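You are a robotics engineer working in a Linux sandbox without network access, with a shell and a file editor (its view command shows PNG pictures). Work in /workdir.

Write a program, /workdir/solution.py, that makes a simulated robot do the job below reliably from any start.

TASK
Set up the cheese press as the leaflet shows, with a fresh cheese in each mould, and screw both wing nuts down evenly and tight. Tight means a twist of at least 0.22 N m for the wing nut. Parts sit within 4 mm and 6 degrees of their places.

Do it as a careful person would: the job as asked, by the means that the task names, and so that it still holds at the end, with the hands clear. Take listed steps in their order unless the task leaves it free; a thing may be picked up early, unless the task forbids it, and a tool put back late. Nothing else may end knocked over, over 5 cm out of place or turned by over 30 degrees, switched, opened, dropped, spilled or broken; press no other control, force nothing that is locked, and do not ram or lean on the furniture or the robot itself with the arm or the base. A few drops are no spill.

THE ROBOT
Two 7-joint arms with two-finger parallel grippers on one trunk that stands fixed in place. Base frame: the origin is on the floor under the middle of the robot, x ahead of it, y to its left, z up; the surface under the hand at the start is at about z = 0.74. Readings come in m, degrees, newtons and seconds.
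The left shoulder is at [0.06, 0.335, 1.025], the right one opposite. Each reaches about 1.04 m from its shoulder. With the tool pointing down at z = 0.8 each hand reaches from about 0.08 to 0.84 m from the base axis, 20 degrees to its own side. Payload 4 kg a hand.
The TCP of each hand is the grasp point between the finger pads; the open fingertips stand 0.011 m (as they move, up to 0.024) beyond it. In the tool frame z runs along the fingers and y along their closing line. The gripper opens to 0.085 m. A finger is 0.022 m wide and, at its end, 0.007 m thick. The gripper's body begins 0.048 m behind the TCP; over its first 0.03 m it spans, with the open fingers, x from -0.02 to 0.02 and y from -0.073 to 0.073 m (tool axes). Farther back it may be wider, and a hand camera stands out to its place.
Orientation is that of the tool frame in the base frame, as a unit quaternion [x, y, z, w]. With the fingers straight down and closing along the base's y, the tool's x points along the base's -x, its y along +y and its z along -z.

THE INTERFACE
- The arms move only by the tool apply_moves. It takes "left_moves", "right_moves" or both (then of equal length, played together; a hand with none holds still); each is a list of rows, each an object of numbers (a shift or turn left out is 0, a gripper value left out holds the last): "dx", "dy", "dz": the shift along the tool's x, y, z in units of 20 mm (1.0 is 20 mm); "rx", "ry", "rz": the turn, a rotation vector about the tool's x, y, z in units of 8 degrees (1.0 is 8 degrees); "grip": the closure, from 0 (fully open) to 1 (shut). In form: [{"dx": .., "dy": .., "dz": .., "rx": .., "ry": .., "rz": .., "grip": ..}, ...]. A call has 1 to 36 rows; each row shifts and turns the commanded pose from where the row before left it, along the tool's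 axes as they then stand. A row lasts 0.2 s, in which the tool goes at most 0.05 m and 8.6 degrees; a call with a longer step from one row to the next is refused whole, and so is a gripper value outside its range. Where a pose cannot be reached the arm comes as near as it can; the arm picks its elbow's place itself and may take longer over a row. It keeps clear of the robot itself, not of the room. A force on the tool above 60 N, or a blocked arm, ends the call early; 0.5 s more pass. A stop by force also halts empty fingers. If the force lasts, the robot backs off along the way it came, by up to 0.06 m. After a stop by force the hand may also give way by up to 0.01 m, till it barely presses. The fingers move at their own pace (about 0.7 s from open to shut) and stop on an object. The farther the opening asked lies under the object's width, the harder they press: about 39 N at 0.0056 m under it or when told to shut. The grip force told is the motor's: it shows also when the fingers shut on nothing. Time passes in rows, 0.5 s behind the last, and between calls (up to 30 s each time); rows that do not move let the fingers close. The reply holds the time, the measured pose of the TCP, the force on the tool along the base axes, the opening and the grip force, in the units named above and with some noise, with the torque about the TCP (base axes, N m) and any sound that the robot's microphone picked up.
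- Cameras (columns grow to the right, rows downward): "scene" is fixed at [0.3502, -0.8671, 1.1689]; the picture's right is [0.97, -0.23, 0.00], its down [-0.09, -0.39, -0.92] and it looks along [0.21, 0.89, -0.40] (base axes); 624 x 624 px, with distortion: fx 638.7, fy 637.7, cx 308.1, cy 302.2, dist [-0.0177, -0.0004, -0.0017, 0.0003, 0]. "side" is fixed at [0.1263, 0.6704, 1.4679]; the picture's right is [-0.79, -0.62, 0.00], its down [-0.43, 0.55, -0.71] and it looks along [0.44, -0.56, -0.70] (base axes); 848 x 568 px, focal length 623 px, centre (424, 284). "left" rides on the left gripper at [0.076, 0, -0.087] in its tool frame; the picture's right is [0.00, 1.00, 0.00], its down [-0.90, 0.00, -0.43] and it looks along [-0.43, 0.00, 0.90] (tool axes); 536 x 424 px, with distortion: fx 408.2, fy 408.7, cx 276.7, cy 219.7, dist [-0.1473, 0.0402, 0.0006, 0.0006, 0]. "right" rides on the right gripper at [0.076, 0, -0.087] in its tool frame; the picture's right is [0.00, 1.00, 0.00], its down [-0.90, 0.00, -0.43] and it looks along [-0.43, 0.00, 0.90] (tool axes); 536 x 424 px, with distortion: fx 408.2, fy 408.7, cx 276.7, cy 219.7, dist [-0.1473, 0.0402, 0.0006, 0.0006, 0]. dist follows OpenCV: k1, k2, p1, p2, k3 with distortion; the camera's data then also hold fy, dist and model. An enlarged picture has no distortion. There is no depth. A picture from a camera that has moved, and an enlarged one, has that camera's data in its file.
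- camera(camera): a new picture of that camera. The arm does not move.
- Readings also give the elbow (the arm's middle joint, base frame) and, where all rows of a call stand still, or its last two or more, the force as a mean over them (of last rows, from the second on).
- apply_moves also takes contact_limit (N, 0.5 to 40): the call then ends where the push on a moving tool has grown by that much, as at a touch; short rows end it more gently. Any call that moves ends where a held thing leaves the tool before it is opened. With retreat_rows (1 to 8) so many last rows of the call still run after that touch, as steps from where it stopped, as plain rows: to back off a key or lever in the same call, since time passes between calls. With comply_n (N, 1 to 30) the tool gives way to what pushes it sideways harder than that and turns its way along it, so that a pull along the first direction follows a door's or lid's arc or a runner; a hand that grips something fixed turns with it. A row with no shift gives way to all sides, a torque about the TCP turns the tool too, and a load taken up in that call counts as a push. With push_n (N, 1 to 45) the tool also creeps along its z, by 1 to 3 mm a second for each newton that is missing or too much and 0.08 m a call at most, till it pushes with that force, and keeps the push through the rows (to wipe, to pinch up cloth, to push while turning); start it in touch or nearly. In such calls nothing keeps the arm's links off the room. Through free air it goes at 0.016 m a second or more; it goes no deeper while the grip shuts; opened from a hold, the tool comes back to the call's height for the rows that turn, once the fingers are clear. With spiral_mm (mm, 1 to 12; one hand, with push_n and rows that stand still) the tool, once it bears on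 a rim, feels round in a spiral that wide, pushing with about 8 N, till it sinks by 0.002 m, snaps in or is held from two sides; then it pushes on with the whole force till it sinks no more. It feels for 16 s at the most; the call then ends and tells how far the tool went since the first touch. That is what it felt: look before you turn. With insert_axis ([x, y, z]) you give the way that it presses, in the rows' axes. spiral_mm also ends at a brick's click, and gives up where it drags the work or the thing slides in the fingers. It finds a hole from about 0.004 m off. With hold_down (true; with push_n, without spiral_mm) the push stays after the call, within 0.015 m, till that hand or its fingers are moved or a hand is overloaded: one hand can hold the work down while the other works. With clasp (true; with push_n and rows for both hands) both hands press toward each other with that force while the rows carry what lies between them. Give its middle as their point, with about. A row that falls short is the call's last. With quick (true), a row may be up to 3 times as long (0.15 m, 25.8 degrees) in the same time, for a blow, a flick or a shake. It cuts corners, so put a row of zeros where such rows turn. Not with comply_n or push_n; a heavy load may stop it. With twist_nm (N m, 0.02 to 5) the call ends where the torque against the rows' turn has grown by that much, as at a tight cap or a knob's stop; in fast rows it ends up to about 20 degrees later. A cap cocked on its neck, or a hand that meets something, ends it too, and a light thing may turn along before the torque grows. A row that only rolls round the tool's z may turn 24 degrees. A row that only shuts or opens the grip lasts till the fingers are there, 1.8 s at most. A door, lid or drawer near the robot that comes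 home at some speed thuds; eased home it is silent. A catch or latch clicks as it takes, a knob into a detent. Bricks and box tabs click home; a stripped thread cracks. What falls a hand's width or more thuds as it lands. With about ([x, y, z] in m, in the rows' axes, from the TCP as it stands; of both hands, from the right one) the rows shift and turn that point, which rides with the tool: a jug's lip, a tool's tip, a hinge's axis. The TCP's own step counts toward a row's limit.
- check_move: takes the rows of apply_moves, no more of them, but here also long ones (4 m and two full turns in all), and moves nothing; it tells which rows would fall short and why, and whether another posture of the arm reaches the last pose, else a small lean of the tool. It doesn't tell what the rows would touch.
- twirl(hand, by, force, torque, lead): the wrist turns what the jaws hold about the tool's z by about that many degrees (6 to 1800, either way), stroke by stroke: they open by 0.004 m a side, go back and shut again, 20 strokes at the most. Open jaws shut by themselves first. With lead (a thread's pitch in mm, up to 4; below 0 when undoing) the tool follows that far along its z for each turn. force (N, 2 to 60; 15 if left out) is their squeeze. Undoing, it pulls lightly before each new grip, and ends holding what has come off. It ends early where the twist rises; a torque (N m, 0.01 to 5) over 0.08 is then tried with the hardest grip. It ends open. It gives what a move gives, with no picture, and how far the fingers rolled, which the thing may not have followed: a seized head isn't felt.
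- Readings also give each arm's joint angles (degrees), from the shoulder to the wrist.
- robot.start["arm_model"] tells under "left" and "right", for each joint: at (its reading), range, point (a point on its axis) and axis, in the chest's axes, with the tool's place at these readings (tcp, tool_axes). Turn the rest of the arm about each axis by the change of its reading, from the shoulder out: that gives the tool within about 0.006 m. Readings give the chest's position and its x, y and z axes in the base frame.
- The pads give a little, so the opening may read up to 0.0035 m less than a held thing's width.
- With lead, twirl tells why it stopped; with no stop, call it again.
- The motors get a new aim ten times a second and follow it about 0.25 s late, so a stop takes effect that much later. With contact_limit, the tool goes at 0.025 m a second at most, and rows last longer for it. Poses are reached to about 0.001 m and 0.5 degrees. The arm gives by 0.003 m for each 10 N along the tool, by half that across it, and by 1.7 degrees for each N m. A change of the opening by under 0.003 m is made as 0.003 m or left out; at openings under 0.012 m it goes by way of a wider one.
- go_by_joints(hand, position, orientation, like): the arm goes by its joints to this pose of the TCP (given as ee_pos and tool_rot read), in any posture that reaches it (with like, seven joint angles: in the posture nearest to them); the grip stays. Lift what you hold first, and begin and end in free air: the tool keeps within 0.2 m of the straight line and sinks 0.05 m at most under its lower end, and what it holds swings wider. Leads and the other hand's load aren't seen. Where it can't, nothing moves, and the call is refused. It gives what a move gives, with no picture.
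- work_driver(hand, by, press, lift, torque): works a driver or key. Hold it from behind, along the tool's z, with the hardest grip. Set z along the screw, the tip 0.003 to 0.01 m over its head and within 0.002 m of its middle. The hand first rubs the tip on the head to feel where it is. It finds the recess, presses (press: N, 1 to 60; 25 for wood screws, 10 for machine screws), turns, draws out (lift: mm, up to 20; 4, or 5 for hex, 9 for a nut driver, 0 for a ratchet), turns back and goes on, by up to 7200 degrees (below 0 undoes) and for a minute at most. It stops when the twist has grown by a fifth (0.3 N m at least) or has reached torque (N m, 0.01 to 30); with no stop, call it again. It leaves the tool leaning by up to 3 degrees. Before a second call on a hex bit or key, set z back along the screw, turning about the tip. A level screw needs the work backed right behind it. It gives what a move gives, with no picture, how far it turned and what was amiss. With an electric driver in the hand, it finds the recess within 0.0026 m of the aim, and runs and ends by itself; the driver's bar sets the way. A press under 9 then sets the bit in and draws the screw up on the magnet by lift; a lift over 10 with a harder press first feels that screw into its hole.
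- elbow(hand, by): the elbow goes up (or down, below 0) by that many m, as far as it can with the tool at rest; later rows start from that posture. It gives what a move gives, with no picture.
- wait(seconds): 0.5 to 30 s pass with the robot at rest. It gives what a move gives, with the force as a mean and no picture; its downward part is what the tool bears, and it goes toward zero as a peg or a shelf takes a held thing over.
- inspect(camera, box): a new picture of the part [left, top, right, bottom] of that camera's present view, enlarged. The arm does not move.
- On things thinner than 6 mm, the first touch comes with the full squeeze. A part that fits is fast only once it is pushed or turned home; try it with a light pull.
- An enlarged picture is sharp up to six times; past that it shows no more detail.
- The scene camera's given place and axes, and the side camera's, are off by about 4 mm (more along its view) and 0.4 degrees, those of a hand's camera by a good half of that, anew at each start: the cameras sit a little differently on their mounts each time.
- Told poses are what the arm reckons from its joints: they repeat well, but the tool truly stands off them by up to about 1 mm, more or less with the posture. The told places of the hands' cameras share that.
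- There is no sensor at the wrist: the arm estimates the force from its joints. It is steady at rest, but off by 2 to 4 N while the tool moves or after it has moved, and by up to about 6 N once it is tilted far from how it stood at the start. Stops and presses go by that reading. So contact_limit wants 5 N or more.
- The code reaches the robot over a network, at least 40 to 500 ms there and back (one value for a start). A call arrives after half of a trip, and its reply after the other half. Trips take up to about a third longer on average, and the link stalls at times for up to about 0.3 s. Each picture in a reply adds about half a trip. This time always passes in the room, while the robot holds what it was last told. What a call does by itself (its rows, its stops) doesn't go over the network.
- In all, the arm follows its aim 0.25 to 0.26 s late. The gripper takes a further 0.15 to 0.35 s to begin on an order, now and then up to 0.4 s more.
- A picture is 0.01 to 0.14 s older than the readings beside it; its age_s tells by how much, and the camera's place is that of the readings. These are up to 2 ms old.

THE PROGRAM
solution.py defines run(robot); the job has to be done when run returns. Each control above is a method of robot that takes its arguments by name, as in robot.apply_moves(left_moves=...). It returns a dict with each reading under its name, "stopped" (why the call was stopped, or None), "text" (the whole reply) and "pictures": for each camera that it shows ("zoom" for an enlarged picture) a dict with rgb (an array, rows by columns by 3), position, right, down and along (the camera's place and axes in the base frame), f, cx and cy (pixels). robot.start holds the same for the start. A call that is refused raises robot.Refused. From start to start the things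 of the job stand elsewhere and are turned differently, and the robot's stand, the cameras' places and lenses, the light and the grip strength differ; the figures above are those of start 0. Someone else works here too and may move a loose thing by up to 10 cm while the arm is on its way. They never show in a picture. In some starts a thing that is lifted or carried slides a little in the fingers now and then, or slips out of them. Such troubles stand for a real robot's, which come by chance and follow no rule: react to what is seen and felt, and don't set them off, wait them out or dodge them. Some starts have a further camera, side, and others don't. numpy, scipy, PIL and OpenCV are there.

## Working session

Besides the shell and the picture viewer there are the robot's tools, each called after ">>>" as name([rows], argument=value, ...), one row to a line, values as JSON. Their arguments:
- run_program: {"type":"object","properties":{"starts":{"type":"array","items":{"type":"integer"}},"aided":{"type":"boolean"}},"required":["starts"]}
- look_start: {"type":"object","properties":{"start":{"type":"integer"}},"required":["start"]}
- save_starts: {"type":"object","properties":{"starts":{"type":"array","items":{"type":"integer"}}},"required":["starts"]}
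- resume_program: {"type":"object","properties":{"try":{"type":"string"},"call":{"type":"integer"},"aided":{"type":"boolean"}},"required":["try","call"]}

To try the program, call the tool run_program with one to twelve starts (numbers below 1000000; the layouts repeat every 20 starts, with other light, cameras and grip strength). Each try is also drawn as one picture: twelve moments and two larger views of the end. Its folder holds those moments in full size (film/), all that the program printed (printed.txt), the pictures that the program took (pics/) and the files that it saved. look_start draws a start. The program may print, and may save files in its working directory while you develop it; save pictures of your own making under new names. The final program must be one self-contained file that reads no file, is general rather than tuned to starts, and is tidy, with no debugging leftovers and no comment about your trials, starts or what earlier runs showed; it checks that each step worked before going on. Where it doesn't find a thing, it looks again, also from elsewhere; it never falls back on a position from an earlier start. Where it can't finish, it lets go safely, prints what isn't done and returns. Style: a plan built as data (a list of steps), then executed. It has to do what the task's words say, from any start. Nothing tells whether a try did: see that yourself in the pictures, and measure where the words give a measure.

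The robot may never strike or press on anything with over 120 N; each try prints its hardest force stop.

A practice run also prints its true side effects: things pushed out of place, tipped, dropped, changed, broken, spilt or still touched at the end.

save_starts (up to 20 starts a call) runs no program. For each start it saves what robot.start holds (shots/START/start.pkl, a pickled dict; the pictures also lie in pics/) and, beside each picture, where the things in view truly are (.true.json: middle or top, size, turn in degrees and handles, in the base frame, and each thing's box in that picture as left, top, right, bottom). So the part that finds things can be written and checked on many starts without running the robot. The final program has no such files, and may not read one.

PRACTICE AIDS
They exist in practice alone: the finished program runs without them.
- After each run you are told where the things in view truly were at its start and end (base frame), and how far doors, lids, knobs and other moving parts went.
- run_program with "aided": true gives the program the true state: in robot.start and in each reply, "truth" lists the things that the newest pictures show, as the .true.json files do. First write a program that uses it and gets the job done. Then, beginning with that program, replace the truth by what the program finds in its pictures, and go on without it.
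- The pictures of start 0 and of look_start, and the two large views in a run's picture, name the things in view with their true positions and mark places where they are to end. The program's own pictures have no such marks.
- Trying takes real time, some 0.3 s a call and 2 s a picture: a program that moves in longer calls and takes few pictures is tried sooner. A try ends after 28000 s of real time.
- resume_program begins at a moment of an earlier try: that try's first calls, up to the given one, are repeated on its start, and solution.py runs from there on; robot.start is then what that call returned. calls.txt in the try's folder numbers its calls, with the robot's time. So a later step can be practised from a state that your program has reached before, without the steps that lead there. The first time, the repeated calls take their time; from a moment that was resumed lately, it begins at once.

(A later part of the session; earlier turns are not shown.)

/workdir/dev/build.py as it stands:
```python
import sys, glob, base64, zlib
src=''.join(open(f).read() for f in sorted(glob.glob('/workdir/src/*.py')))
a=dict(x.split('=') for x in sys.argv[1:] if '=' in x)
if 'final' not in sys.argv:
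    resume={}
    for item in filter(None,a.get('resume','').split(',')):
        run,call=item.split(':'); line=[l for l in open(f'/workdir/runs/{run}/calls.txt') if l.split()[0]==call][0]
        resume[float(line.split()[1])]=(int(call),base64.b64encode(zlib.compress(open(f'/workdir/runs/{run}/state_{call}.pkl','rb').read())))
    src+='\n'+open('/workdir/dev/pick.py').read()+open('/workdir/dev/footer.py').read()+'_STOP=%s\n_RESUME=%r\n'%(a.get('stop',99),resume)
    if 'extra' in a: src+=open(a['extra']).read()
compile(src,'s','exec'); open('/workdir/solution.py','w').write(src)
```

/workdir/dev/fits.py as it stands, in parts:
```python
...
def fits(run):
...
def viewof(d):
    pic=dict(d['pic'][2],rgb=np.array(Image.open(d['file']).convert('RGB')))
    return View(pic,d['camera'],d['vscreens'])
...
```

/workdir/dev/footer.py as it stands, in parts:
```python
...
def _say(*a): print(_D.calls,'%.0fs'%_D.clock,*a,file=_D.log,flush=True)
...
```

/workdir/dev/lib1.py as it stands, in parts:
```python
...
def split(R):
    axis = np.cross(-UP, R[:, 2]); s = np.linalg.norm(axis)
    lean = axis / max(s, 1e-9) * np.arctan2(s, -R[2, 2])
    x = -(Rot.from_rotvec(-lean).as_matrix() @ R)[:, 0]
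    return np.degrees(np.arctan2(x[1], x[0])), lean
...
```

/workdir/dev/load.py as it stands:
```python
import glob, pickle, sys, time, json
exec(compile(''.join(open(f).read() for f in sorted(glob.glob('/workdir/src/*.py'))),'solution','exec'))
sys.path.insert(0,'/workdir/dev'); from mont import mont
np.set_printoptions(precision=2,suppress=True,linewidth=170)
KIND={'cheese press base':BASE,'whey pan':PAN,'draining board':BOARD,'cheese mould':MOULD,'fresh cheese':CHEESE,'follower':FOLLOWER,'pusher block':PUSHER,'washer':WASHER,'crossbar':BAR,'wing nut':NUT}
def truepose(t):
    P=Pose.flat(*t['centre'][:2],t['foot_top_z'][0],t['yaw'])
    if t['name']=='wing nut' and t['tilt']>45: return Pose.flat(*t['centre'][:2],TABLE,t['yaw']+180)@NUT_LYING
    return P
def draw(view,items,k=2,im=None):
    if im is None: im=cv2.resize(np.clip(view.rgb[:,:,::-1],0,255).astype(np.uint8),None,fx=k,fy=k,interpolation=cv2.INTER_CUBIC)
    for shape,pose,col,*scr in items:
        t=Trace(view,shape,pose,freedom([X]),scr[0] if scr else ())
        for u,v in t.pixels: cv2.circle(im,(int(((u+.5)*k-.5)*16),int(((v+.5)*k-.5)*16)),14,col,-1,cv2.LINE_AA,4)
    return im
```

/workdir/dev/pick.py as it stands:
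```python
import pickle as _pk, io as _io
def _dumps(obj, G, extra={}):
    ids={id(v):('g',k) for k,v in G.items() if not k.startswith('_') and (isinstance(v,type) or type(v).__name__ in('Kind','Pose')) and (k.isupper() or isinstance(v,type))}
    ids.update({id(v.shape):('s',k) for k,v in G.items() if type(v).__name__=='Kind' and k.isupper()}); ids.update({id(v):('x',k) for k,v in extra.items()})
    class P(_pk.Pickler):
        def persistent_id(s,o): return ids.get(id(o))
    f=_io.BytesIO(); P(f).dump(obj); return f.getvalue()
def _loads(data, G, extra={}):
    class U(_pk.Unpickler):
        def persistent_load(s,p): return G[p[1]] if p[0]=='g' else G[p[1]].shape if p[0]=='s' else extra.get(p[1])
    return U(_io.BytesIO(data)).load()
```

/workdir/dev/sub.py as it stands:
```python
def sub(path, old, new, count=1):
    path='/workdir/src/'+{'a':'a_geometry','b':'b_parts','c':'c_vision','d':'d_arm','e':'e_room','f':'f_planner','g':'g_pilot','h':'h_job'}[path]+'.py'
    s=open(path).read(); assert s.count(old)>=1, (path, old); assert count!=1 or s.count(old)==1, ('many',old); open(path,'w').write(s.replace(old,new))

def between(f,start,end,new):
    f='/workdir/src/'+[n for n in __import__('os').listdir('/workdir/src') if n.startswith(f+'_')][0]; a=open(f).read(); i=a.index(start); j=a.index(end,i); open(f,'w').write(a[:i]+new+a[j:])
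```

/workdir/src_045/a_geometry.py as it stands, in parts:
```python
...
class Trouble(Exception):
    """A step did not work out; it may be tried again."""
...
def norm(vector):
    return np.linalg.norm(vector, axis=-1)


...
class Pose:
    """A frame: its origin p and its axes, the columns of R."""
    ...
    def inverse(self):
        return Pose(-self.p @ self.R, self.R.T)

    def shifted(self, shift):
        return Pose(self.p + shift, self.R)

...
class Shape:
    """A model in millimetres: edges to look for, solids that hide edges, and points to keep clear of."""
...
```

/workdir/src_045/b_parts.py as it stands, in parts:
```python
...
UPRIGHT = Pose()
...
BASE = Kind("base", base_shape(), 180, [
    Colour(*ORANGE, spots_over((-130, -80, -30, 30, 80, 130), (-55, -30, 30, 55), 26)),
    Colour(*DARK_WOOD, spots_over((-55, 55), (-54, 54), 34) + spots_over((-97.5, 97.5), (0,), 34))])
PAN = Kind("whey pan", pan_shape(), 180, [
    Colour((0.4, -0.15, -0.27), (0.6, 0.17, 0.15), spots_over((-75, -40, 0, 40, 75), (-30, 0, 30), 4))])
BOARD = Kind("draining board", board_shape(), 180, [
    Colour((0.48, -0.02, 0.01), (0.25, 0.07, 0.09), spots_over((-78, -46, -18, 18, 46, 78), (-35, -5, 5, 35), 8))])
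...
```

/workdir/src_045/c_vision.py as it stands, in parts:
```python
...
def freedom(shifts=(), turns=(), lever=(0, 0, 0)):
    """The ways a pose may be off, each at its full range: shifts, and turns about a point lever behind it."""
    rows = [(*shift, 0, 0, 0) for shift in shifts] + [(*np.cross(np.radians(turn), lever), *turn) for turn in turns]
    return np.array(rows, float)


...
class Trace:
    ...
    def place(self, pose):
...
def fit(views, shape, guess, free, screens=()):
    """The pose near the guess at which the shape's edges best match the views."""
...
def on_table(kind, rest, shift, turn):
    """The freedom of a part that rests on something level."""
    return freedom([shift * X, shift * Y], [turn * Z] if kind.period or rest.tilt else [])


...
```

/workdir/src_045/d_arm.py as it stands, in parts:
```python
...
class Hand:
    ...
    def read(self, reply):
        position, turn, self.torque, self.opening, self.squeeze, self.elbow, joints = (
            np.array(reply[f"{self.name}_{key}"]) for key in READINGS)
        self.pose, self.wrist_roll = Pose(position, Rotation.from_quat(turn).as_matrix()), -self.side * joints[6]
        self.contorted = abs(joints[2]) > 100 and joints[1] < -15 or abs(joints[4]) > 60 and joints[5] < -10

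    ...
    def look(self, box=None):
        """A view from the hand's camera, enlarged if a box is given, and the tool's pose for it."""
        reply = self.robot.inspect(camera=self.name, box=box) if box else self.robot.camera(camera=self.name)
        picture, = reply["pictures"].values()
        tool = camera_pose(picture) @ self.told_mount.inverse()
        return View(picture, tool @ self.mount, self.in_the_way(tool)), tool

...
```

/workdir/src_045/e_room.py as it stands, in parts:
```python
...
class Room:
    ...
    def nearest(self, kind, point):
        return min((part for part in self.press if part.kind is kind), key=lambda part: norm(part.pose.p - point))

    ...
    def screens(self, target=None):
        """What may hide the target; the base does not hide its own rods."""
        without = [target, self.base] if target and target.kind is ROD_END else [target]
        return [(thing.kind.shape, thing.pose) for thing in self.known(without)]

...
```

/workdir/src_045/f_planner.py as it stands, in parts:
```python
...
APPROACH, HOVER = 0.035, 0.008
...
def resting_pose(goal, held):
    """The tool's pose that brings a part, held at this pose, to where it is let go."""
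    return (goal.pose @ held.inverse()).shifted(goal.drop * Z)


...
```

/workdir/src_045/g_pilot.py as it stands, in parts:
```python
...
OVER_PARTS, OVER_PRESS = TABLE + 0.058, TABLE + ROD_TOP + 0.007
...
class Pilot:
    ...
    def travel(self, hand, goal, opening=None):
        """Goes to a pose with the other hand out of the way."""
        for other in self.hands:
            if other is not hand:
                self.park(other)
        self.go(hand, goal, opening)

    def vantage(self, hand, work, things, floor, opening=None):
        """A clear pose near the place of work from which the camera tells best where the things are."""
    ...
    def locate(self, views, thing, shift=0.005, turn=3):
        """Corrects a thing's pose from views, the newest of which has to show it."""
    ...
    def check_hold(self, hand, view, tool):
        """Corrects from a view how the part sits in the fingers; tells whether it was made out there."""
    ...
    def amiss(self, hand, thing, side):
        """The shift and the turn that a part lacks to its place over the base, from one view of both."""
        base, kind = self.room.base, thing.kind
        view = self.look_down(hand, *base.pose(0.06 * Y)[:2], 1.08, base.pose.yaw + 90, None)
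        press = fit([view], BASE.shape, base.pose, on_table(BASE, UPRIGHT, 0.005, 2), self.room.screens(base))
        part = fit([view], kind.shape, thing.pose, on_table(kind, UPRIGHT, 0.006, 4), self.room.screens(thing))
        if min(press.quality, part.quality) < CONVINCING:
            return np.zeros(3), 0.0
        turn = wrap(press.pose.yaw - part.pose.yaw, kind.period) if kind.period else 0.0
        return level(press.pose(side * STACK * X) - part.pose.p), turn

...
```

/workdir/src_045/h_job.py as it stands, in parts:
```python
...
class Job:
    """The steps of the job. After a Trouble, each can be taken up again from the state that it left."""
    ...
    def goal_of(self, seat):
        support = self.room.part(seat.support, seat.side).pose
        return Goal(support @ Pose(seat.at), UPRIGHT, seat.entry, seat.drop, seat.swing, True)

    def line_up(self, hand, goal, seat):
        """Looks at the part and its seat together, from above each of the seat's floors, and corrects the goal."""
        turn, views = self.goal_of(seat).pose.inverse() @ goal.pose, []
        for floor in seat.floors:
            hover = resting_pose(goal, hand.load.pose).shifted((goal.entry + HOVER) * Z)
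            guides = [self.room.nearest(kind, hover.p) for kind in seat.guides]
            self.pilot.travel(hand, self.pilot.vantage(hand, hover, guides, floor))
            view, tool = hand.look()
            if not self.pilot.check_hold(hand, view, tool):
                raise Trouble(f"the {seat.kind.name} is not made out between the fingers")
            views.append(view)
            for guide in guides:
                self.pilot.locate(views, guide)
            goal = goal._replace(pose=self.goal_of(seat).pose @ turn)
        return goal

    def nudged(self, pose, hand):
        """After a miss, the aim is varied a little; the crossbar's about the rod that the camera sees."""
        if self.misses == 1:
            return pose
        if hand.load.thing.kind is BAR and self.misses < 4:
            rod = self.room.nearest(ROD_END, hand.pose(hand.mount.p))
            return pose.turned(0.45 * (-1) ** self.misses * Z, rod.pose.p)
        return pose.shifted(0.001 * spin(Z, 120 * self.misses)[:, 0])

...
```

```bash
cd /workdir; sed -n 95,255p src/a_geometry.py; grep -h "TROUBLE.*stays" runs/0{34,35,38,41,43,44}_*/log.txt | sed 's/.*Trouble //; s/stays.*//' | sort | uniq -c; grep -l "TROUBLE.*board stays" runs/0{34,35,38,41,43,44}_*/log.txt
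```

```text
        return np.degrees(np.arccos(np.clip(self.R[2, 2], -1, 1)))


class Prism:
    """A convex outline drawn out along z."""

    def __init__(self, outline, low, high, pose):
        sides = np.roll(outline, -1, 0) - outline
        normals = unit(np.c_[sides[:, 1], -sides[:, 0]])
        normals *= np.sign(((outline - outline.mean(0)) * normals).sum(1))[:, None]
        self.normals = np.vstack([np.c_[normals, np.zeros(len(normals))], Z, -Z])
        self.offsets = np.r_[(normals * outline).sum(1), high, -low]
        self.pose = pose

    def distance(self, points):
        return (self.pose.local(points) @ self.normals.T - self.offsets).max(1)

    def chord(self, points, eye):
        """The share of each line from a point to the eye that runs inside."""
        points, eye = self.pose.local(points), self.pose.local(eye)
        rate = (eye - points) @ self.normals.T
        rate[np.abs(rate) < 1e-12] = 1e-12
        cut = (self.offsets - points @ self.normals.T) / rate
        enter = np.where(rate < 0, cut, 0).max(1).clip(0)
        return (np.where(rate > 0, cut, 1).min(1) - enter).clip(0)


class Drum:
    """An upright cylinder, hollow if it has a bore."""

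    def __init__(self, centre, radius, low, high, bore):
        self.centre, self.radius, self.low, self.high, self.bore = centre, radius, low, high, bore

    def distance(self, points):
        radii, heights = norm(points[:, :2] - self.centre), points[:, 2]
        return np.max([radii - self.radius, (self.bore or -1) - radii, self.low - heights, heights - self.high], 0)

    def chord(self, points, eye):
        ray = eye - points
        rise = np.where(np.abs(ray[:, 2]) < 1e-12, 1e-12, ray[:, 2])
        ends = np.sort((np.array([self.low, self.high]) - points[:, 2:]) / rise[:, None], 1).clip(0, 1)
        start, run = points[:, :2] - self.centre, ray[:, :2]
        square = (run ** 2).sum(1) + 1e-16
        middle = -(start * run).sum(1) / square

        def inside(radius):
            half = np.sqrt((middle ** 2 - ((start ** 2).sum(1) - radius ** 2) / square).clip(0))
            return (np.minimum(middle + half, ends[:, 1]) - np.maximum(middle - half, ends[:, 0])).clip(0)

        return inside(self.radius) - inside(self.bore)


def rectangle(length, width, at=(0, 0)):
    return np.array([(-1, -1), (1, -1), (1, 1), (-1, 1)]) * (length / 2, width / 2) + at


class Shape:
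    """A model in millimetres: edges to look for, solids that hide edges, and points to keep clear of."""

    def __init__(self, spacing):
        self.spacing = spacing
        self.edges = np.zeros((0, 7))
        self.skin, self.bounds = np.zeros((0, 3)), None
        self.middle = self.size = None
        self.walls, self.solids, self.holes = [], [], []

    def add_edges(self, points, tangents, weight):
        if weight:
            rows = np.c_[points * MM, np.broadcast_to(tangents, points.shape), np.full(len(points), weight)]
            self.edges = np.vstack([self.edges, rows])

    def line(self, start, end, weight=1.0, pose=Pose()):
        start, end = pose(np.array(start, float)), pose(np.array(end, float))
        count = max(1, round(norm(end - start) / self.spacing))
        self.add_edges(start + (end - start) * ((np.arange(count) + 0.5) / count)[:, None], unit(end - start), weight)
        return self

    def loop(self, outline, z, weight=1.0, pose=Pose()):
        for a, b in zip(outline, np.roll(outline, -1, 0)):
            self.line((*a, z), (*b, z), weight, pose)
        return self

    def ring(self, radius, z, weight=1.0, at=(0, 0)):
        angle = np.linspace(0, 2 * np.pi, max(16, round(2 * np.pi * radius / self.spacing)), endpoint=False)
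        c, s = np.cos(angle), np.sin(angle)
        self.add_edges(np.c_[at[0] + radius * c, at[1] + radius * s, z + 0 * c], np.c_[-s, c, 0 * c], weight)
        return self

    def prism(self, outline, low, high, top=1.0, foot=0.4, pose=Pose()):
        outline = np.array(outline, float)
        self.solids.append(Prism(outline * MM, low * MM, high * MM, Pose(pose.p * MM, pose.R)))
        self.loop(outline, high, top, pose).loop(outline, low, foot, pose)
        for corner in outline:
            self.line((*corner, low), (*corner, high), min(top, foot), pose)
        rim = np.vstack([np.linspace(a, b, int(norm(b - a) / 5) + 1, endpoint=False)
                         for a, b in zip(outline, np.roll(outline, -1, 0))])
        grid = np.mgrid[rim[:, 0].min():rim[:, 0].max():7, rim[:, 1].min():rim[:, 1].max():7].reshape(2, -1).T
        face = [q for q in grid if cv2.pointPolygonTest(outline.astype(np.float32), tuple(q), False) > 0]
        self.add_skin(rim, low, high, face, pose)
        return self

    def block(self, length, width, low, high, weight=1.0, at=(0, 0)):
        """A wooden block with its edges chamfered by 2 mm."""
        self.prism(rectangle(length, width, at), low + 2, high - 2, top=weight, foot=weight / 2)
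        return self.prism(rectangle(length - 4, width - 4, at), high - 2, high, top=weight / 2, foot=0)

    def drum(self, radius, low, high, top=1.0, foot=0.4, side=0.7, bore=0.0, at=(0, 0)):
        self.solids.append(Drum(np.array(at) * MM, radius * MM, low * MM, high * MM, bore * MM))
        self.ring(radius, high, top, at).ring(radius, low, foot, at)
        if side:
            count = max(1, round((high - low) / self.spacing))
            heights = low + (high - low) * (np.arange(count) + 0.5) / count
            self.walls.append((np.array(at) * MM, radius * MM, heights * MM, side))
        circles = []
        for r in np.arange(radius, bore, -6):
            angle = np.linspace(0, 2 * np.pi, int(r * 1.4) + 4, endpoint=False)
            circles.append(np.c_[np.cos(angle), np.sin(angle)] * r + at)
        self.add_skin(circles[0], low, high, np.vstack(circles), Pose())
        return self

    def hole(self, radius, top, at):
        self.holes.append(Drum(np.array(at) * MM, radius * MM, -1, 1, 0))
        return self.ring(radius, top, 1.0, at)

    def add_skin(self, rim, low, high, face, pose):
        layers = [np.c_[rim, np.full(len(rim), z)] for z in np.linspace(low, high, int((high - low) / 12) + 2)]
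        layers.append(np.c_[np.reshape(face, (-1, 2)), np.full(len(face), high)])
        self.skin = np.vstack([self.skin, pose(np.vstack(layers)) * MM])
        self.bounds = np.array([self.skin.min(0), self.skin.max(0)])
        self.middle, self.size = self.bounds.mean(0), np.ptp(self.bounds, axis=0)

    def outline(self, eye):
        """Points, tangents and weights of the edges, with the round walls' outlines as seen from eye."""
        rows = [self.edges]
        for centre, radius, heights, weight in self.walls:
            distance = norm(eye[:2] - centre)
            if distance > 1.5 * radius:
                for sign in (-1, 1):
                    angle = np.radians(bearing(eye[:2] - centre)) + sign * np.arccos(radius / distance)
                    x, y = centre + radius * np.array([np.cos(angle), np.sin(angle)])
                    rows.append(np.array([(x, y, z, 0, 0, 1, weight) for z in heights]))
        rows = np.vstack(rows)
        return rows[:, :3], rows[:, 3:6], rows[:, 6]

    def may_hide(self, points, eye):
        """Whether the box round the shape meets the box round the lines of sight, up to the shape's top."""
        if not len(self.skin):
            return bool(self.solids)
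        low, high = self.bounds
        tops = points + (eye - points) * ((high[2] - points[:, 2:]) / (eye[2] - points[:, 2:])).clip(0, 1)
        ends = np.vstack([points, tops if eye[2] > high[2] else eye])
        return (ends.min(0) < high).all() and (ends.max(0) > low).all()

    def distance(self, points):
        """How far the nearest of the points is from the shape, below 0 if it is inside."""
        gaps = np.min([solid.distance(points) for solid in self.solids], 0)
        return np.max([gaps] + [-hole.distance(points) for hole in self.holes], 0).min()

    def depth_inside(self, points, eye):
        """How far the line of sight from each point runs through this shape."""
        return sum(solid.chord(points, eye) for solid in self.solids) * norm(eye - points)
     14 the crossbar 
      8 the draining board 
     17 the follower 
      3 the mould 
      7 the whey pan 
      1 the wing nut 
runs/034_start15/log.txt
runs/035_start45/log.txt
runs/035_start51/log.txt
runs/038_start45/log.txt
runs/043_start103/log.txt
```

```bash
cd /workdir; cat > /tmp/k8.py <<'E'
exec(open('/workdir/dev/fits.py').read())
import copy
def union(parts):
    s=Shape(1); s.edges=np.zeros((0,7))
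    for shape,pose in parts:
        s.edges=np.vstack([s.edges,np.c_[pose(shape.edges[:,:3]),shape.edges[:,3:6]@pose.R.T,shape.edges[:,6]]])
    return s
out=[]
runs=sorted(x.split('/')[-1] for x in glob.glob('/workdir/runs/0[34]*_*') if x.split('/')[-1][:3] in('034','035','038','041','045'))[int(sys.argv[1])::2]
for run in runs:
    try: F=fits(run)
    except Exception as e: print(run,'err',e); continue
    c=[d for d in F if d['who']=='locate' and d['kind'] is PAN and len(d['vscreens'])>1 and d['file'] and d['truth']]
    if not c: continue
    d=c[0]; v=viewof(d); t=np.array(d['truth']['centre']); hold=max([h for h in F if h['who']=='check_hold' and h['n']==d['n']],key=lambda h:h['fit'].quality)
    eb=(hold['fit'].pose(BOARD.shape.middle)-hold['truth']['centre'])[:2]
    pan=d['guess']; base=[p for s,p in d['screens'] if s is BASE.shape][0]
    scr=[(s,p) for s,p in d['screens'] if s is not BASE.shape]+[(PAN.shape,pan)]
    fb=fit([v],BASE.shape,base,on_table(BASE,UPRIGHT,.005,3),scr); fp=fit([v],PAN.shape,pan,d['free'],d['screens'])
    fz=fit([v],PAN.shape,pan,np.vstack([d['free'],freedom([0.002*Z])]),d['screens'])
    u=copy.copy(PAN.shape); rel=pan.inverse()@base; u.edges=union([(PAN.shape,Pose()),(BASE.shape,rel)]).edges
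    fu=fit([v],u,pan,d['free'],d['screens']); fuz=fit([v],u,pan,np.vstack([d['free'],freedom([0.002*Z])]),d['screens'])
    e=lambda p:pan.R.T[:2,:2]@((p.p-t)[:2]-eb)*1000
    row=dict(prior=e(pan),pan=e(fp.pose),panz=e(fz.pose),base=e(fb.pose@base.inverse()@pan),both=e(fu.pose),bothz=e(fuz.pose))
    out.append(row); print(run,*['%s %s'%(k,np.round(x,1)) for k,x in row.items()],'q %.2f/%.2f seen %.2f/%.2f'%(fp.quality,fb.quality,fp.seen,fb.seen))
pickle.dump(out,open('/tmp/k8_%s.pkl'%sys.argv[1],'wb'))
E
for i in 0 1; do OMP_NUM_THREADS=1 python /tmp/k8.py $i > /tmp/k8_$i.txt & done; wait; sort /tmp/k8_?.txt | cut -c1-190; python - <<'E'
import pickle,numpy as np
R=sum([pickle.load(open('/tmp/k8_%d.pkl'%i,'rb')) for i in (0,1)],[])
for k in R[0]:
    x=np.abs([r[k] for r in R]); print(k,x.mean(0).round(2),x.max(0).round(1),(x.max(1)>2).sum(),(x.max(1)>2.5).sum(),len(x))
E
```

```text
034_start0 prior [1.8 0.4] pan [-1.   2.9] panz [-1.   2.9] base [0.7 2. ] both [-1.   2.9] bothz [-0.7  0.5] q 0.70/0.45 seen 0.36/0.17
034_start1 prior [-1.  -1.9] pan [-0.5 -0.1] panz [-0.1 -0.1] base [-1.9  1.5] both [-0.5  2.2] bothz [-0.1  2.2] q 0.67/0.54 seen 0.28/0.15
034_start12 prior [-0.2 -0.8] pan [-0.6  1.6] panz [-0.6 -0.7] base [-2.7 -0.4] both [-0.7 -0.5] bothz [-0.4 -0.6] q 0.73/0.56 seen 0.31/0.16
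034_start13 prior [ 1.  -2.1] pan [0.6 0.1] panz [0.6 0.3] base [2.  0.5] both [0.7 0.3] bothz [0.7 0.2] q 0.64/0.42 seen 0.35/0.16
034_start14 prior [ 2.2 -1.4] pan [-1.1  2.4] panz [-0.9  2.4] base [0.5 1. ] both [ 0.6 -0.1] bothz [-0.7  0. ] q 0.66/0.41 seen 0.32/0.17
034_start15 prior [ 2.4 -1.5] pan [-0.4  1.9] panz [-0.4 -0.3] base [ 1.6 -1. ] both [-0.4 -0.5] bothz [ 0.2 -0.4] q 0.66/0.42 seen 0.31/0.14
034_start17 prior [1.5 0.8] pan [-0.7  0.5] panz [-0.6  0.5] base [ 0.6 -1.9] both [-0.6  0.5] bothz [-0.4  0.5] q 0.69/0.46 seen 0.25/0.10
034_start18 prior [ 0.5 -0.6] pan [ 0.3 -0.1] panz [ 1.1 -0.1] base [0.3 0.3] both [ 0.3 -0. ] bothz [1.1 0. ] q 0.62/0.46 seen 0.28/0.18
034_start19 prior [ 1.5 -0.1] pan [1.5 0.6] panz [1.2 0.6] base [-0.   1.7] both [1.3 2.6] bothz [1.2 0.6] q 0.63/0.54 seen 0.29/0.15
034_start4 prior [ 0.2 -0.6] pan [ 0.3 -0.1] panz [ 0.4 -0.1] base [-0.5  0.9] both [0.3 0.1] bothz [0.9 0. ] q 0.67/0.52 seen 0.33/0.17
034_start6 prior [-0.6 -0.3] pan [-0.4  0.1] panz [-0.4  0.1] base [-1.5 -0.1] both [-2.3  0. ] bothz [0.4 0.1] q 0.70/0.49 seen 0.33/0.17
034_start9 prior [-0.6  0.5] pan [0.3 2.3] panz [0.8 2.3] base [-4.7 -0.4] both [ 0.3 -0.1] bothz [-1.  -0.1] q 0.69/0.51 seen 0.34/0.16
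035_start41 prior [-1.6 -1.8] pan [0.1 0.4] panz [0.3 0.4] base [-2.6  0.7] both [0.1 0.4] bothz [-0.9  0.5] q 0.68/0.51 seen 0.35/0.18
035_start42 prior [0.3 0.1] pan [0.7 0.7] panz [0.3 0.8] base [-0.5  2. ] both [0.2 2.7] bothz [0.8 0.8] q 0.63/0.56 seen 0.32/0.15
035_start43 prior [1.3 0.5] pan [0.6 1.2] panz [0.  1.1] base [6.1 1.4] both [-1.6  1.3] bothz [-0.   1.2] q 0.65/0.53 seen 0.31/0.18
035_start45 prior [-0.4  0.2] pan [-0.4  3. ] panz [-0.4  3. ] base [-1.3  1.8] both [-0.3  2.9] bothz [-0.4  3. ] q 0.71/0.41 seen 0.33/0.16
035_start47 prior [0.3 0. ] pan [0.1 0.7] panz [-0.   0.6] base [-1.3 -0.7] both [-1.7  0.9] bothz [-0.   0.7] q 0.60/0.49 seen 0.28/0.17
035_start48 prior [ 1.5 -0.9] pan [-0.1  1.1] panz [-0.1  1.1] base [2.2 1.3] both [-0.1  1.1] bothz [0.5 1. ] q 0.71/0.47 seen 0.29/0.13
035_start50 prior [ 0.3 -0.1] pan [0.5 0.3] panz [0.5 0.3] base [-0.4  0.1] both [0.4 0.3] bothz [2.2 0.3] q 0.67/0.57 seen 0.33/0.16
035_start51 prior [ 1.3 -0.3] pan [-1.8  0.2] panz [-0.1  0.2] base [-1.  -1.2] both [-0.   2.2] bothz [1.5 0.2] q 0.65/0.50 seen 0.28/0.16
035_start54 prior [1.4 1.3] pan [0.1 2.6] panz [0.1 2.6] base [-0.7  0.1] both [0.1 0.2] bothz [0.5 0.1] q 0.70/0.46 seen 0.33/0.16
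035_start56 prior [3.2 0.6] pan [0.7 0.9] panz [1.1 0.8] base [2.1 1.2] both [0.7 0.9] bothz [1.  0.8] q 0.68/0.39 seen 0.32/0.16
035_start59 prior [ 1.  -0.4] pan [0.6 0.4] panz [0.4 0.4] base [-2.  -2.4] both [-1.6  0.4] bothz [0.6 0.4] q 0.60/0.50 seen 0.30/0.15
038_start45 prior [ 0.4 -0.8] pan [-1.1  2.4] panz [-0.7  2.4] base [-0.7  0.7] both [-1.1  0.2] bothz [-0.8 -0. ] q 0.73/0.43 seen 0.33/0.14
038_start49 prior [-0.8 -0.1] pan [-0.5  0.7] panz [-0.8  0.6] base [ 1.3 -0.6] both [-0.8  2.9] bothz [-0.9  0.5] q 0.58/0.54 seen 0.30/0.15
038_start60 prior [ 0.2 -0.9] pan [-0.6  0.5] panz [-0.3  0.5] base [ 1.2 -0.3] both [-0.6  0.5] bothz [-0.2  0.4] q 0.65/0.42 seen 0.31/0.14
038_start62 prior [0.8 0.1] pan [-0.3  0.8] panz [-0.3  0.8] base [-0.6  1.2] both [-0.4  0.8] bothz [1.5 0.7] q 0.69/0.54 seen 0.31/0.17
038_start63 prior [ 0.8 -0.8] pan [0.6 0.8] panz [0.2 0.7] base [2.3 1.5] both [0.5 0.9] bothz [0.2 0.8] q 0.59/0.49 seen 0.35/0.16
038_start64 prior [-0.3  0.3] pan [0.6 0.4] panz [0.6 0.4] base [-1.5  1.4] both [-1.6  0.4] bothz [-3.1  0.5] q 0.66/0.55 seen 0.31/0.15
038_start66 prior [ 0.3 -0.3] pan [0.9 1.1] panz [0.7 1.2] base [-0.8  1.7] both [-0.8  1. ] bothz [2.1 1. ] q 0.57/0.52 seen 0.28/0.15
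038_start67 prior [ 0.2 -0.8] pan [0.7 0.3] panz [0.5 0.3] base [-1.5  0.7] both [-1.4  0.3] bothz [0.  0.2] q 0.62/0.47 seen 0.28/0.14
038_start72 prior [-0.  -1.5] pan [0.2 0.4] panz [0.3 0.3] base [-1.   1.3] both [0.1 2.7] bothz [0.3 0.4] q 0.66/0.47 seen 0.29/0.15
038_start73 prior [-0.1  0.9] pan [-0.6  0.4] panz [-0.5  0.3] base [0.1 1. ] both [-0.6  0.3] bothz [-1.6  0.3] q 0.71/0.45 seen 0.35/0.16
038_start75 prior [1.3 0.9] pan [0.3 0.1] panz [0.3 0.1] base [1.9 1. ] both [0.3 0.1] bothz [0.7 0.1] q 0.71/0.51 seen 0.33/0.15
038_start77 prior [ 0.8 -1.3] pan [-1.5 -0.2] panz [-1.5 -0.2] base [-1.8  0.4] both [-1.6 -0.2] bothz [-0.  -0.2] q 0.62/0.47 seen 0.31/0.17
041_start61 prior [-0.6  1. ] pan [-0.4  2.4] panz [-0.3  2.4] base [-2.1 -0. ] both [-0.5  0.2] bothz [-0.3  0.1] q 0.70/0.54 seen 0.32/0.17
041_start65 prior [ 0.5 -0. ] pan [-0.2  0.8] panz [-0.2  0.8] base [1.7 1.4] both [-0.3  0.9] bothz [-0.2  0.8] q 0.72/0.48 seen 0.29/0.13
041_start68 prior [-1.6  0.3] pan [-1.1  0.3] panz [-0.9  0.3] base [0.4 1.4] both [-1.1  0.3] bothz [-1.8  0.2] q 0.73/0.44 seen 0.32/0.15
041_start69 prior [ 0.4 -0.4] pan [-0.9  1.3] panz [-0.6  1.3] base [1.  0.3] both [-0.8  1.3] bothz [-0.3  1.3] q 0.74/0.47 seen 0.34/0.15
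041_start70 prior [1.8 0.2] pan [ 0.8 -0.6] panz [ 0.5 -0.7] base [ 0.7 -1.2] both [ 0.7 -0.7] bothz [ 0.7 -0.7] q 0.65/0.54 seen 0.29/0.14
041_start71 prior [ 0.8 -0.9] pan [-0.3 -0. ] panz [-0.2  0. ] base [0.  0.3] both [-0.2  0.2] bothz [ 1.4 -0. ] q 0.71/0.57 seen 0.32/0.14
041_start74 prior [ 3.  -0.1] pan [-0.3  2.3] panz [-0.4  0.1] base [1.2 0.5] both [1.4 0. ] bothz [ 0.  -0.2] q 0.66/0.43 seen 0.35/0.18
041_start76 prior [ 0.1 -0.4] pan [-0.7 -0.3] panz [-0.6 -0.3] base [0.1 1. ] both [-0.7 -0.3] bothz [-1.4 -0.3] q 0.71/0.41 seen 0.33/0.16
041_start78 prior [ 1.4 -0.2] pan [0.6 0.2] panz [0.5 0.2] base [-0.5  2. ] both [0.7 2.2] bothz [1.3 0.2] q 0.64/0.56 seen 0.24/0.15
041_start79 prior [ 0.6 -0.2] pan [0.7 0.4] panz [0.6 0.4] base [-0.7 -0.2] both [0.7 0.3] bothz [2.4 0.2] q 0.65/0.48 seen 0.37/0.17
041_start80 prior [0.2 0.2] pan [0.4 0.4] panz [0.5 0.4] base [1.6 1.5] both [0.4 0.3] bothz [-0.4  0.3] q 0.67/0.49 seen 0.31/0.16
041_start82 prior [ 1.9 -0.6] pan [0.9 0.4] panz [0.7 0.4] base [0.5 0.8] both [0.7 0.4] bothz [2.5 0.4] q 0.61/0.47 seen 0.32/0.17
045_start103 prior [ 1.1 -0.6] pan [-3.8  0.7] panz [-3.4  0.7] base [-1.7 -1. ] both [-1.9  0.8] bothz [-1.9  0.8] q 0.62/0.51 seen 0.23/0.15
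045_start112 prior [2.5 0.9] pan [-0.9  2.6] panz [-0.7  0.3] base [1.  0.8] both [1.  0.5] bothz [-0.4  0.4] q 0.68/0.45 seen 0.32/0.15
045_start113 prior [1.8 0.2] pan [-0.   0.2] panz [-0.   0.5] base [0.6 0.8] both [0.1 0.6] bothz [-2.   0.5] q 0.66/0.41 seen 0.29/0.16
045_start118 prior [ 3.8 -0.4] pan [ 0.5 -0. ] panz [ 0.3 -0. ] base [2.3 1.5] both [0.6 1.9] bothz [2.9 0.1] q 0.66/0.55 seen 0.32/0.20
prior [1.06 0.64] [3.8 2.1] 7 3 51
pan [0.66 0.88] [3.8 3. ] 10 5 51
panz [0.56 0.74] [3.4 3. ] 8 4 51
base [1.33 1.01] [6.1 2.4] 12 4 51
both [0.73 0.86] [2.3 2.9] 10 6 51
bothz [0.93 0.51] [3.1 3. ] 9 3 51
```

```bash
cd /workdir; grep -h -E "amiss|AMISS" runs/045_start11[238]/log.txt | cut -c1-170 | sed 's/doubt.*moved/moved/' | head -150
```

```text
66 153s    #21 amiss base q 0.52 seen 0.86 moved (1.1 1.1 0.0) (0.0 0.0 0.0) err(-0.9 -1.8 0.5) dyaw 0.1 tilt 0.0/0
66 153s    #21 amiss draining board q 0.68 seen 0.84 moved (-0.6 -2.0 0.0) (0.0 0.0 -0.1) err(-1.3 -1.8 -0.5) dyaw 0.2 tilt 0.0/0
66 153s  AMISS draining board 0 right (2.4 3.0) -0.1 true(2.0 3.0) 0
76 171s    #22 amiss base q 0.53 seen 0.86 moved (1.0 0.9 0.0) (0.0 0.0 0.1) err(-1.0 -2.0 0.5) dyaw 0.1 tilt 0.0/0
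76 171s    #22 amiss draining board q 0.61 seen 0.74 moved (-0.3 -1.7 0.0) (-0.0 -0.0 0.5) err(-1.4 -1.7 -0.5) dyaw -0.3 tilt 0.0/0
76 171s  AMISS draining board 0 right (-0.6 -0.3) -0.6 true(-1.0 0.0) -1
94 209s    #27 amiss base q 0.52 seen 0.85 moved (2.6 0.5 0.0) (0.0 0.0 0.1) err(-0.1 -0.8 0.5) dyaw 0.1 tilt 0.0/0
94 209s    #27 amiss mould q 0.61 seen 0.98 moved (0.0 -0.3 0.0) (0.0 0.0 0.0) err(-0.1 -0.2 0.0) tilt 0.0/0
94 209s  AMISS mould -1 left (-0.9 -0.6) 0.0 true(-1.0 0.0)
111 244s    #32 amiss base q 0.49 seen 0.88 moved (4.4 1.5 0.0) (0.0 0.0 -0.1) err(0.0 0.2 0.5) dyaw 0.0 tilt 0.0/0
111 244s    #32 amiss mould q 0.57 seen 0.98 moved (0.1 -0.8 0.0) (0.0 0.0 0.0) err(-0.3 -0.9 0.0) tilt 0.0/0
111 244s  AMISS mould 1 left (1.4 1.1) 0.0 true(1.0 0.0)
121 264s    #33 amiss base q 0.51 seen 0.86 moved (4.2 1.0 0.0) (0.0 0.0 0.0) err(-0.2 -0.4 0.5) dyaw 0.1 tilt 0.0/0
121 264s    #33 amiss mould q 0.62 seen 0.98 moved (-0.1 -0.6 0.0) (0.0 0.0 0.0) err(-0.6 -0.8 0.0) tilt 0.0/0
121 264s  AMISS mould 1 left (0.3 -0.6) 0.0 true(0.0 -1.0)
218 440s    #60 amiss base q 0.53 seen 0.84 moved (1.8 0.2 0.0) (0.0 0.0 0.1) err(-0.9 -2.2 0.5) dyaw 0.1 tilt 0.0/0
218 440s    #60 amiss pusher block q 0.73 seen 1.06 moved (-0.4 -1.7 0.0) (0.0 0.0 0.0) err(-1.1 -1.6 0.0) tilt 0.0/0
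218 440s  AMISS pusher block -1 right (-0.7 1.3) 0.0 true(-1.0 2.0)
228 458s    #61 amiss base q 0.52 seen 0.83 moved (1.5 0.5 0.0) (0.0 0.0 0.0) err(-1.2 -1.9 0.5) dyaw 0.1 tilt 0.0/0
228 458s    #61 amiss pusher block q 0.70 seen 1.06 moved (-0.3 -1.4 0.0) (0.0 0.0 0.0) err(-0.8 -1.2 0.0) tilt 0.0/0
228 458s  AMISS pusher block -1 right (-0.3 -0.6) 0.0 true(0.0 0.0)
247 492s    #67 amiss base q 0.52 seen 0.84 moved (1.9 2.3 0.0) (0.0 0.0 0.0) err(-0.9 -2.2 0.5) dyaw 0.1 tilt 0.0/0
247 492s    #67 amiss pusher block q 0.74 seen 1.06 moved (-0.9 -0.6 0.0) (0.0 0.0 0.0) err(-1.2 -2.4 0.0) tilt 0.0/0
247 492s  AMISS pusher block 1 right (-1.8 2.2) 0.0 true(-2.0 2.0)
257 509s    #68 amiss base q 0.51 seen 0.85 moved (1.6 2.7 0.0) (0.0 0.0 0.1) err(-1.2 -1.8 0.5) dyaw 0.1 tilt 0.0/0
257 509s    #68 amiss pusher block q 0.75 seen 1.06 moved (-0.5 -2.1 0.0) (0.0 0.0 0.0) err(-0.7 -2.3 0.0) tilt 0.0/0
257 509s  AMISS pusher block 1 right (-1.6 1.5) 0.0 true(-1.0 1.0)
267 527s    #69 amiss base q 0.52 seen 0.84 moved (1.5 2.3 0.0) (0.0 0.0 -0.0) err(-1.3 -2.1 0.5) dyaw 0.1 tilt 0.0/0
267 527s    #69 amiss pusher block q 0.76 seen 1.06 moved (-0.4 -1.9 0.0) (0.0 0.0 0.0) err(-1.7 -1.8 0.0) tilt 0.0/0
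267 527s  AMISS pusher block 1 right (-0.6 -0.3) 0.0 true(-1.0 0.0)
91 227s    #29 amiss base q 0.57 seen 0.87 moved (-1.2 -0.2 0.0) (0.0 0.0 0.2) err(-1.1 -1.3 0.5) dyaw -0.4 tilt 0.0/0
91 227s    #29 amiss draining board q 0.51 seen 0.78 moved (-0.8 -2.3 0.0) (0.0 0.0 0.1) err(-1.8 -2.6 -0.5) dyaw -0.1 tilt 0.0/0
91 227s  AMISS draining board 0 right (0.7 1.3) -0.2 true(0.0 0.0) 0
101 246s    #30 amiss base q 0.55 seen 0.87 moved (-1.3 -0.2 0.0) (0.0 0.0 0.2) err(-1.2 -1.2 0.5) dyaw -0.3 tilt 0.0/0
101 246s    #30 amiss draining board q 0.49 seen 0.82 moved (-1.8 -4.5 0.0) (-0.0 -0.0 0.4) err(-1.9 -4.6 -0.5) dyaw -0.1 tilt 0.0/0
101 246s  AMISS draining board 0 right (0.8 2.4) -0.3 true(0.0 -1.0) 0
111 265s    #31 amiss base q 0.53 seen 0.85 moved (-1.4 -0.2 0.0) (0.0 0.0 0.2) err(-1.3 -1.3 0.5) dyaw -0.3 tilt 0.0/0
111 265s    #31 amiss draining board q 0.50 seen 0.79 moved (0.4 -1.5 0.0) (-0.0 -0.0 0.5) err(-0.7 -1.4 -0.5) dyaw -0.2 tilt 0.0/0
111 265s  AMISS draining board 0 right (-2.6 -2.9) -0.1 true(-2.0 -3.0) 0
137 320s    #36 amiss base q 0.57 seen 0.86 moved (0.5 -1.2 0.0) (0.0 0.0 -0.0) err(-0.0 -0.8 0.5) dyaw 0.0 tilt 0.0/0
137 320s    #36 amiss mould q 0.61 seen 0.98 moved (0.8 -0.8 0.0) (0.0 0.0 0.0) err(0.2 -1.2 0.0) tilt 0.0/0
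137 320s  AMISS mould -1 left (0.8 -0.6) 0.0 true(1.0 -1.0)
154 361s    #41 amiss base q 0.55 seen 0.84 moved (-1.7 -0.9 0.0) (0.0 0.0 -1.6) err(-0.3 -0.9 0.5) dyaw -0.0 tilt 0.0/0
154 361s    #41 amiss mould q 0.63 seen 0.98 moved (0.1 -1.1 0.0) (0.0 0.0 0.0) err(0.1 -1.4 0.0) tilt 0.0/0
154 361s  AMISS mould 1 left (1.6 0.6) 0.0 true(2.0 0.0)
164 381s    #42 amiss base q 0.55 seen 0.84 moved (-1.8 -0.7 0.0) (0.0 0.0 -1.6) err(-0.4 -0.7 0.5) dyaw 0.0 tilt 0.0/0
164 381s    #42 amiss mould q 0.62 seen 0.98 moved (-0.5 -1.4 0.0) (0.0 0.0 0.0) err(-0.3 -1.0 -0.0) tilt 0.0/0
164 381s  AMISS mould 1 left (-0.1 0.2) 0.0 true(0.0 0.0)
264 615s    #75 amiss base q 0.55 seen 0.85 moved (-0.8 -1.5 0.0) (0.0 0.0 -2.0) err(-1.2 -1.3 0.5) dyaw -0.3 tilt 0.0/0
264 615s    #75 amiss pusher block q 0.61 seen 1.06 moved (-0.5 -1.2 0.0) (0.0 0.0 0.0) err(-0.8 -1.9 0.0) tilt 0.0/0
264 615s  AMISS pusher block -1 right (-0.7 0.5) 0.0 true(0.0 0.0)
283 654s    #81 amiss base q 0.55 seen 0.83 moved (-2.3 -0.8 0.0) (0.0 0.0 -2.0) err(-1.3 -1.6 0.5) dyaw -0.3 tilt 0.0/0
283 654s    #81 amiss pusher block q 0.65 seen 1.06 moved (-0.3 -2.0 0.0) (0.0 0.0 0.0) err(-0.2 -2.1 0.0) tilt 0.0/0
283 654s  AMISS pusher block 1 right (-0.8 1.6) 0.0 true(0.0 1.0)
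293 673s    #82 amiss base q 0.56 seen 0.84 moved (-2.2 -0.6 0.0) (0.0 0.0 -2.0) err(-1.2 -1.4 0.5) dyaw -0.3 tilt 0.0/0
293 673s    #82 amiss pusher block q 0.67 seen 1.06 moved (-0.1 -1.5 0.0) (0.0 0.0 0.0) err(-0.1 -2.3 0.0) tilt 0.0/0
293 673s  AMISS pusher block 1 right (0.2 -0.1) 0.0 true(1.0 -1.0)
67 169s    #21 amiss base q 0.62 seen 0.86 moved (-0.2 2.5 0.0) (0.0 0.0 -0.0) err(0.6 -0.0 0.5) dyaw 0.0 tilt 0.0/0
67 169s    #21 amiss draining board q 0.67 seen 0.80 moved (1.5 -0.2 0.0) (0.0 0.0 -0.1) err(0.9 -0.6 -0.5) dyaw -0.6 tilt 0.0/0
67 169s  AMISS draining board 0 left (0.8 -0.4) 0.6 true(1.0 -1.0) 0
84 206s    #26 amiss base q 0.61 seen 0.86 moved (-0.5 2.7 0.0) (0.0 0.0 -0.1) err(0.5 -0.2 0.5) dyaw 0.1 tilt 0.0/0
84 206s    #26 amiss mould q 0.53 seen 0.98 moved (0.4 -0.0 0.0) (0.0 0.0 0.0) err(0.4 -0.6 0.0) tilt 0.0/0
84 206s  AMISS mould -1 left (2.1 -0.1) 0.0 true(2.0 -0.5)
94 225s    #27 amiss base q 0.61 seen 0.86 moved (-0.7 2.3 0.0) (0.0 0.0 -0.1) err(0.3 -0.6 0.5) dyaw 0.1 tilt 0.0/0
94 225s    #27 amiss mould q 0.40 seen 0.98 moved (0.3 -0.8 0.0) (0.0 0.0 0.0) err(-0.1 -1.0 0.0) tilt 0.0/0
94 225s  AMISS mould -1 left (-0.5 -0.1) 0.0 true(-1.0 -0.5)
110 259s    #32 amiss base q 0.60 seen 0.86 moved (0.4 2.5 0.0) (0.0 0.0 1.1) err(0.8 -0.6 0.5) dyaw 0.1 tilt 0.0/0
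110 259s    #32 amiss mould q 0.45 seen 0.98 moved (1.5 -0.4 0.0) (0.0 0.0 0.0) err(1.5 -1.0 0.0) tilt 0.0/0
110 259s  AMISS mould 1 left (0.3 -1.1) 0.0 true(1.0 -1.5)
201 450s    #59 amiss base q 0.63 seen 0.85 moved (-1.3 1.5 0.0) (0.0 0.0 1.0) err(0.9 -2.9 0.5) dyaw -0.0 tilt 0.0/0
201 450s    #59 amiss pusher block q 0.78 seen 1.06 moved (0.4 -2.6 0.0) (0.0 0.0 0.0) err(0.8 -2.9 0.0) tilt 0.0/0
201 450s  AMISS pusher block -1 right (0.0 1.4) 0.0 true(-0.0 1.5)
211 467s    #60 amiss base q 0.62 seen 0.85 moved (-1.6 1.7 0.0) (0.0 0.0 1.0) err(0.6 -2.7 0.5) dyaw -0.0 tilt 0.0/0
211 467s    #60 amiss pusher block q 0.78 seen 1.06 moved (0.4 -2.5 0.0) (0.0 0.0 0.0) err(-0.1 -3.5 0.0) tilt 0.0/0
211 467s  AMISS pusher block -1 right (-0.3 0.2) 0.0 true(-1.0 -0.5)
230 502s    #66 amiss base q 0.62 seen 0.86 moved (-1.0 3.0 0.0) (0.0 0.0 1.0) err(0.9 -2.9 0.5) dyaw -0.0 tilt 0.0/0
230 502s    #66 amiss pusher block q 0.80 seen 1.06 moved (0.4 -2.9 0.0) (0.0 0.0 0.0) err(0.9 -2.6 0.0) tilt 0.0/0
230 502s  AMISS pusher block 1 right (-0.0 0.2) 0.0 true(0.0 0.5)
```

```bash
cd /workdir; cat dev/sub.py; python - <<'E'
exec(open('/workdir/dev/sub.py').read())
between('h','    def line_up(self, hand, goal, seat):','    def nudged(self','''    def line_up(self, hand, goal, seat):
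        """Looks at the part and its seat together, from above each of the seat's floors, and corrects the goal.
        The pan's thin rim is a poor guide: it is only half believed, and after a miss the base is consulted first."""
        turn, views = self.goal_of(seat).pose.inverse() @ goal.pose, []
        looks = [(floor, seat.guides) for floor in seat.floors]
        if PAN in seat.guides and self.misses > 1:
            looks.insert(0, (OVER_PRESS, [BASE]))
        for floor, kinds in looks:
            hover = resting_pose(goal, hand.load.pose).shifted((goal.entry + HOVER) * Z)
            guides = [self.room.nearest(kind, hover.p) for kind in kinds]
            self.pilot.travel(hand, self.pilot.vantage(hand, hover, guides, floor))
            view, tool = hand.look()
            if not self.pilot.check_hold(hand, view, tool):
                raise Trouble(f"the {seat.kind.name} is not made out between the fingers")
            views.append(view)
            for guide in guides:
                expected = guide.pose.p
                self.pilot.locate(views, guide)
                if guide.kind is PAN and norm(expected - guide.pose.p) < 0.007:
                    self.room.place(guide, guide.pose.shifted((expected - guide.pose.p) / 2))
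            goal = goal._replace(pose=self.goal_of(seat).pose @ turn)
        return goal

''')
sub('g','on_table(BASE, UPRIGHT, 0.005, 2), self.room.screens(base))','on_table(BASE, UPRIGHT, 0.007, 3), self.room.screens(base))')
E
diff -r src src_045; awk 'length>120' src/*.py
cat > dev/x6.py <<'E'
_nudged=Job.nudged
def _n(s,pose,hand):
    if hand.load.thing.kind is BOARD and s.misses==1 and not getattr(s,'_done',0):
        s._done=1; _say('   OWN OFFSET'); return pose.shifted(0.005*pose.R[:,1])
    return _nudged(s,pose,hand)
Job.nudged=_n
E
python dev/build.py stop=3 extra=dev/x6.py
```

```text
def sub(path, old, new, count=1):
    path='/workdir/src/'+{'a':'a_geometry','b':'b_parts','c':'c_vision','d':'d_arm','e':'e_room','f':'f_planner','g':'g_pilot','h':'h_job'}[path]+'.py'
    s=open(path).read(); assert s.count(old)>=1, (path, old); assert count!=1 or s.count(old)==1, ('many',old); open(path,'w').write(s.replace(old,new))

def between(f,start,end,new):
    f='/workdir/src/'+[n for n in __import__('os').listdir('/workdir/src') if n.startswith(f+'_')][0]; a=open(f).read(); i=a.index(start); j=a.index(end,i); open(f,'w').write(a[:i]+new+a[j:])
diff -r src/g_pilot.py src_045/g_pilot.py
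194c194
<         press = fit([view], BASE.shape, base.pose, on_table(BASE, UPRIGHT, 0.007, 3), self.room.screens(base))
---
>         press = fit([view], BASE.shape, base.pose, on_table(BASE, UPRIGHT, 0.005, 2), self.room.screens(base))
diff -r src/h_job.py src_045/h_job.py
84,85c84
<         """Looks at the part and its seat together, from above each of the seat's floors, and corrects the goal.
<         The pan's thin rim is a poor guide: it is only half believed, and after a miss the base is consulted first."""
---
>         """Looks at the part and its seat together, from above each of the seat's floors, and corrects the goal."""
87,90c86
<         looks = [(floor, seat.guides) for floor in seat.floors]
<         if PAN in seat.guides and self.misses > 1:
<             looks.insert(0, (OVER_PRESS, [BASE]))
<         for floor, kinds in looks:
---
>         for floor in seat.floors:
92c88
<             guides = [self.room.nearest(kind, hover.p) for kind in kinds]
---
>             guides = [self.room.nearest(kind, hover.p) for kind in seat.guides]
99d94
<                 expected = guide.pose.p
101,102d95
<                 if guide.kind is PAN and norm(expected - guide.pose.p) < 0.007:
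<                     self.room.place(guide, guide.pose.shifted((expected - guide.pose.p) / 2))
```

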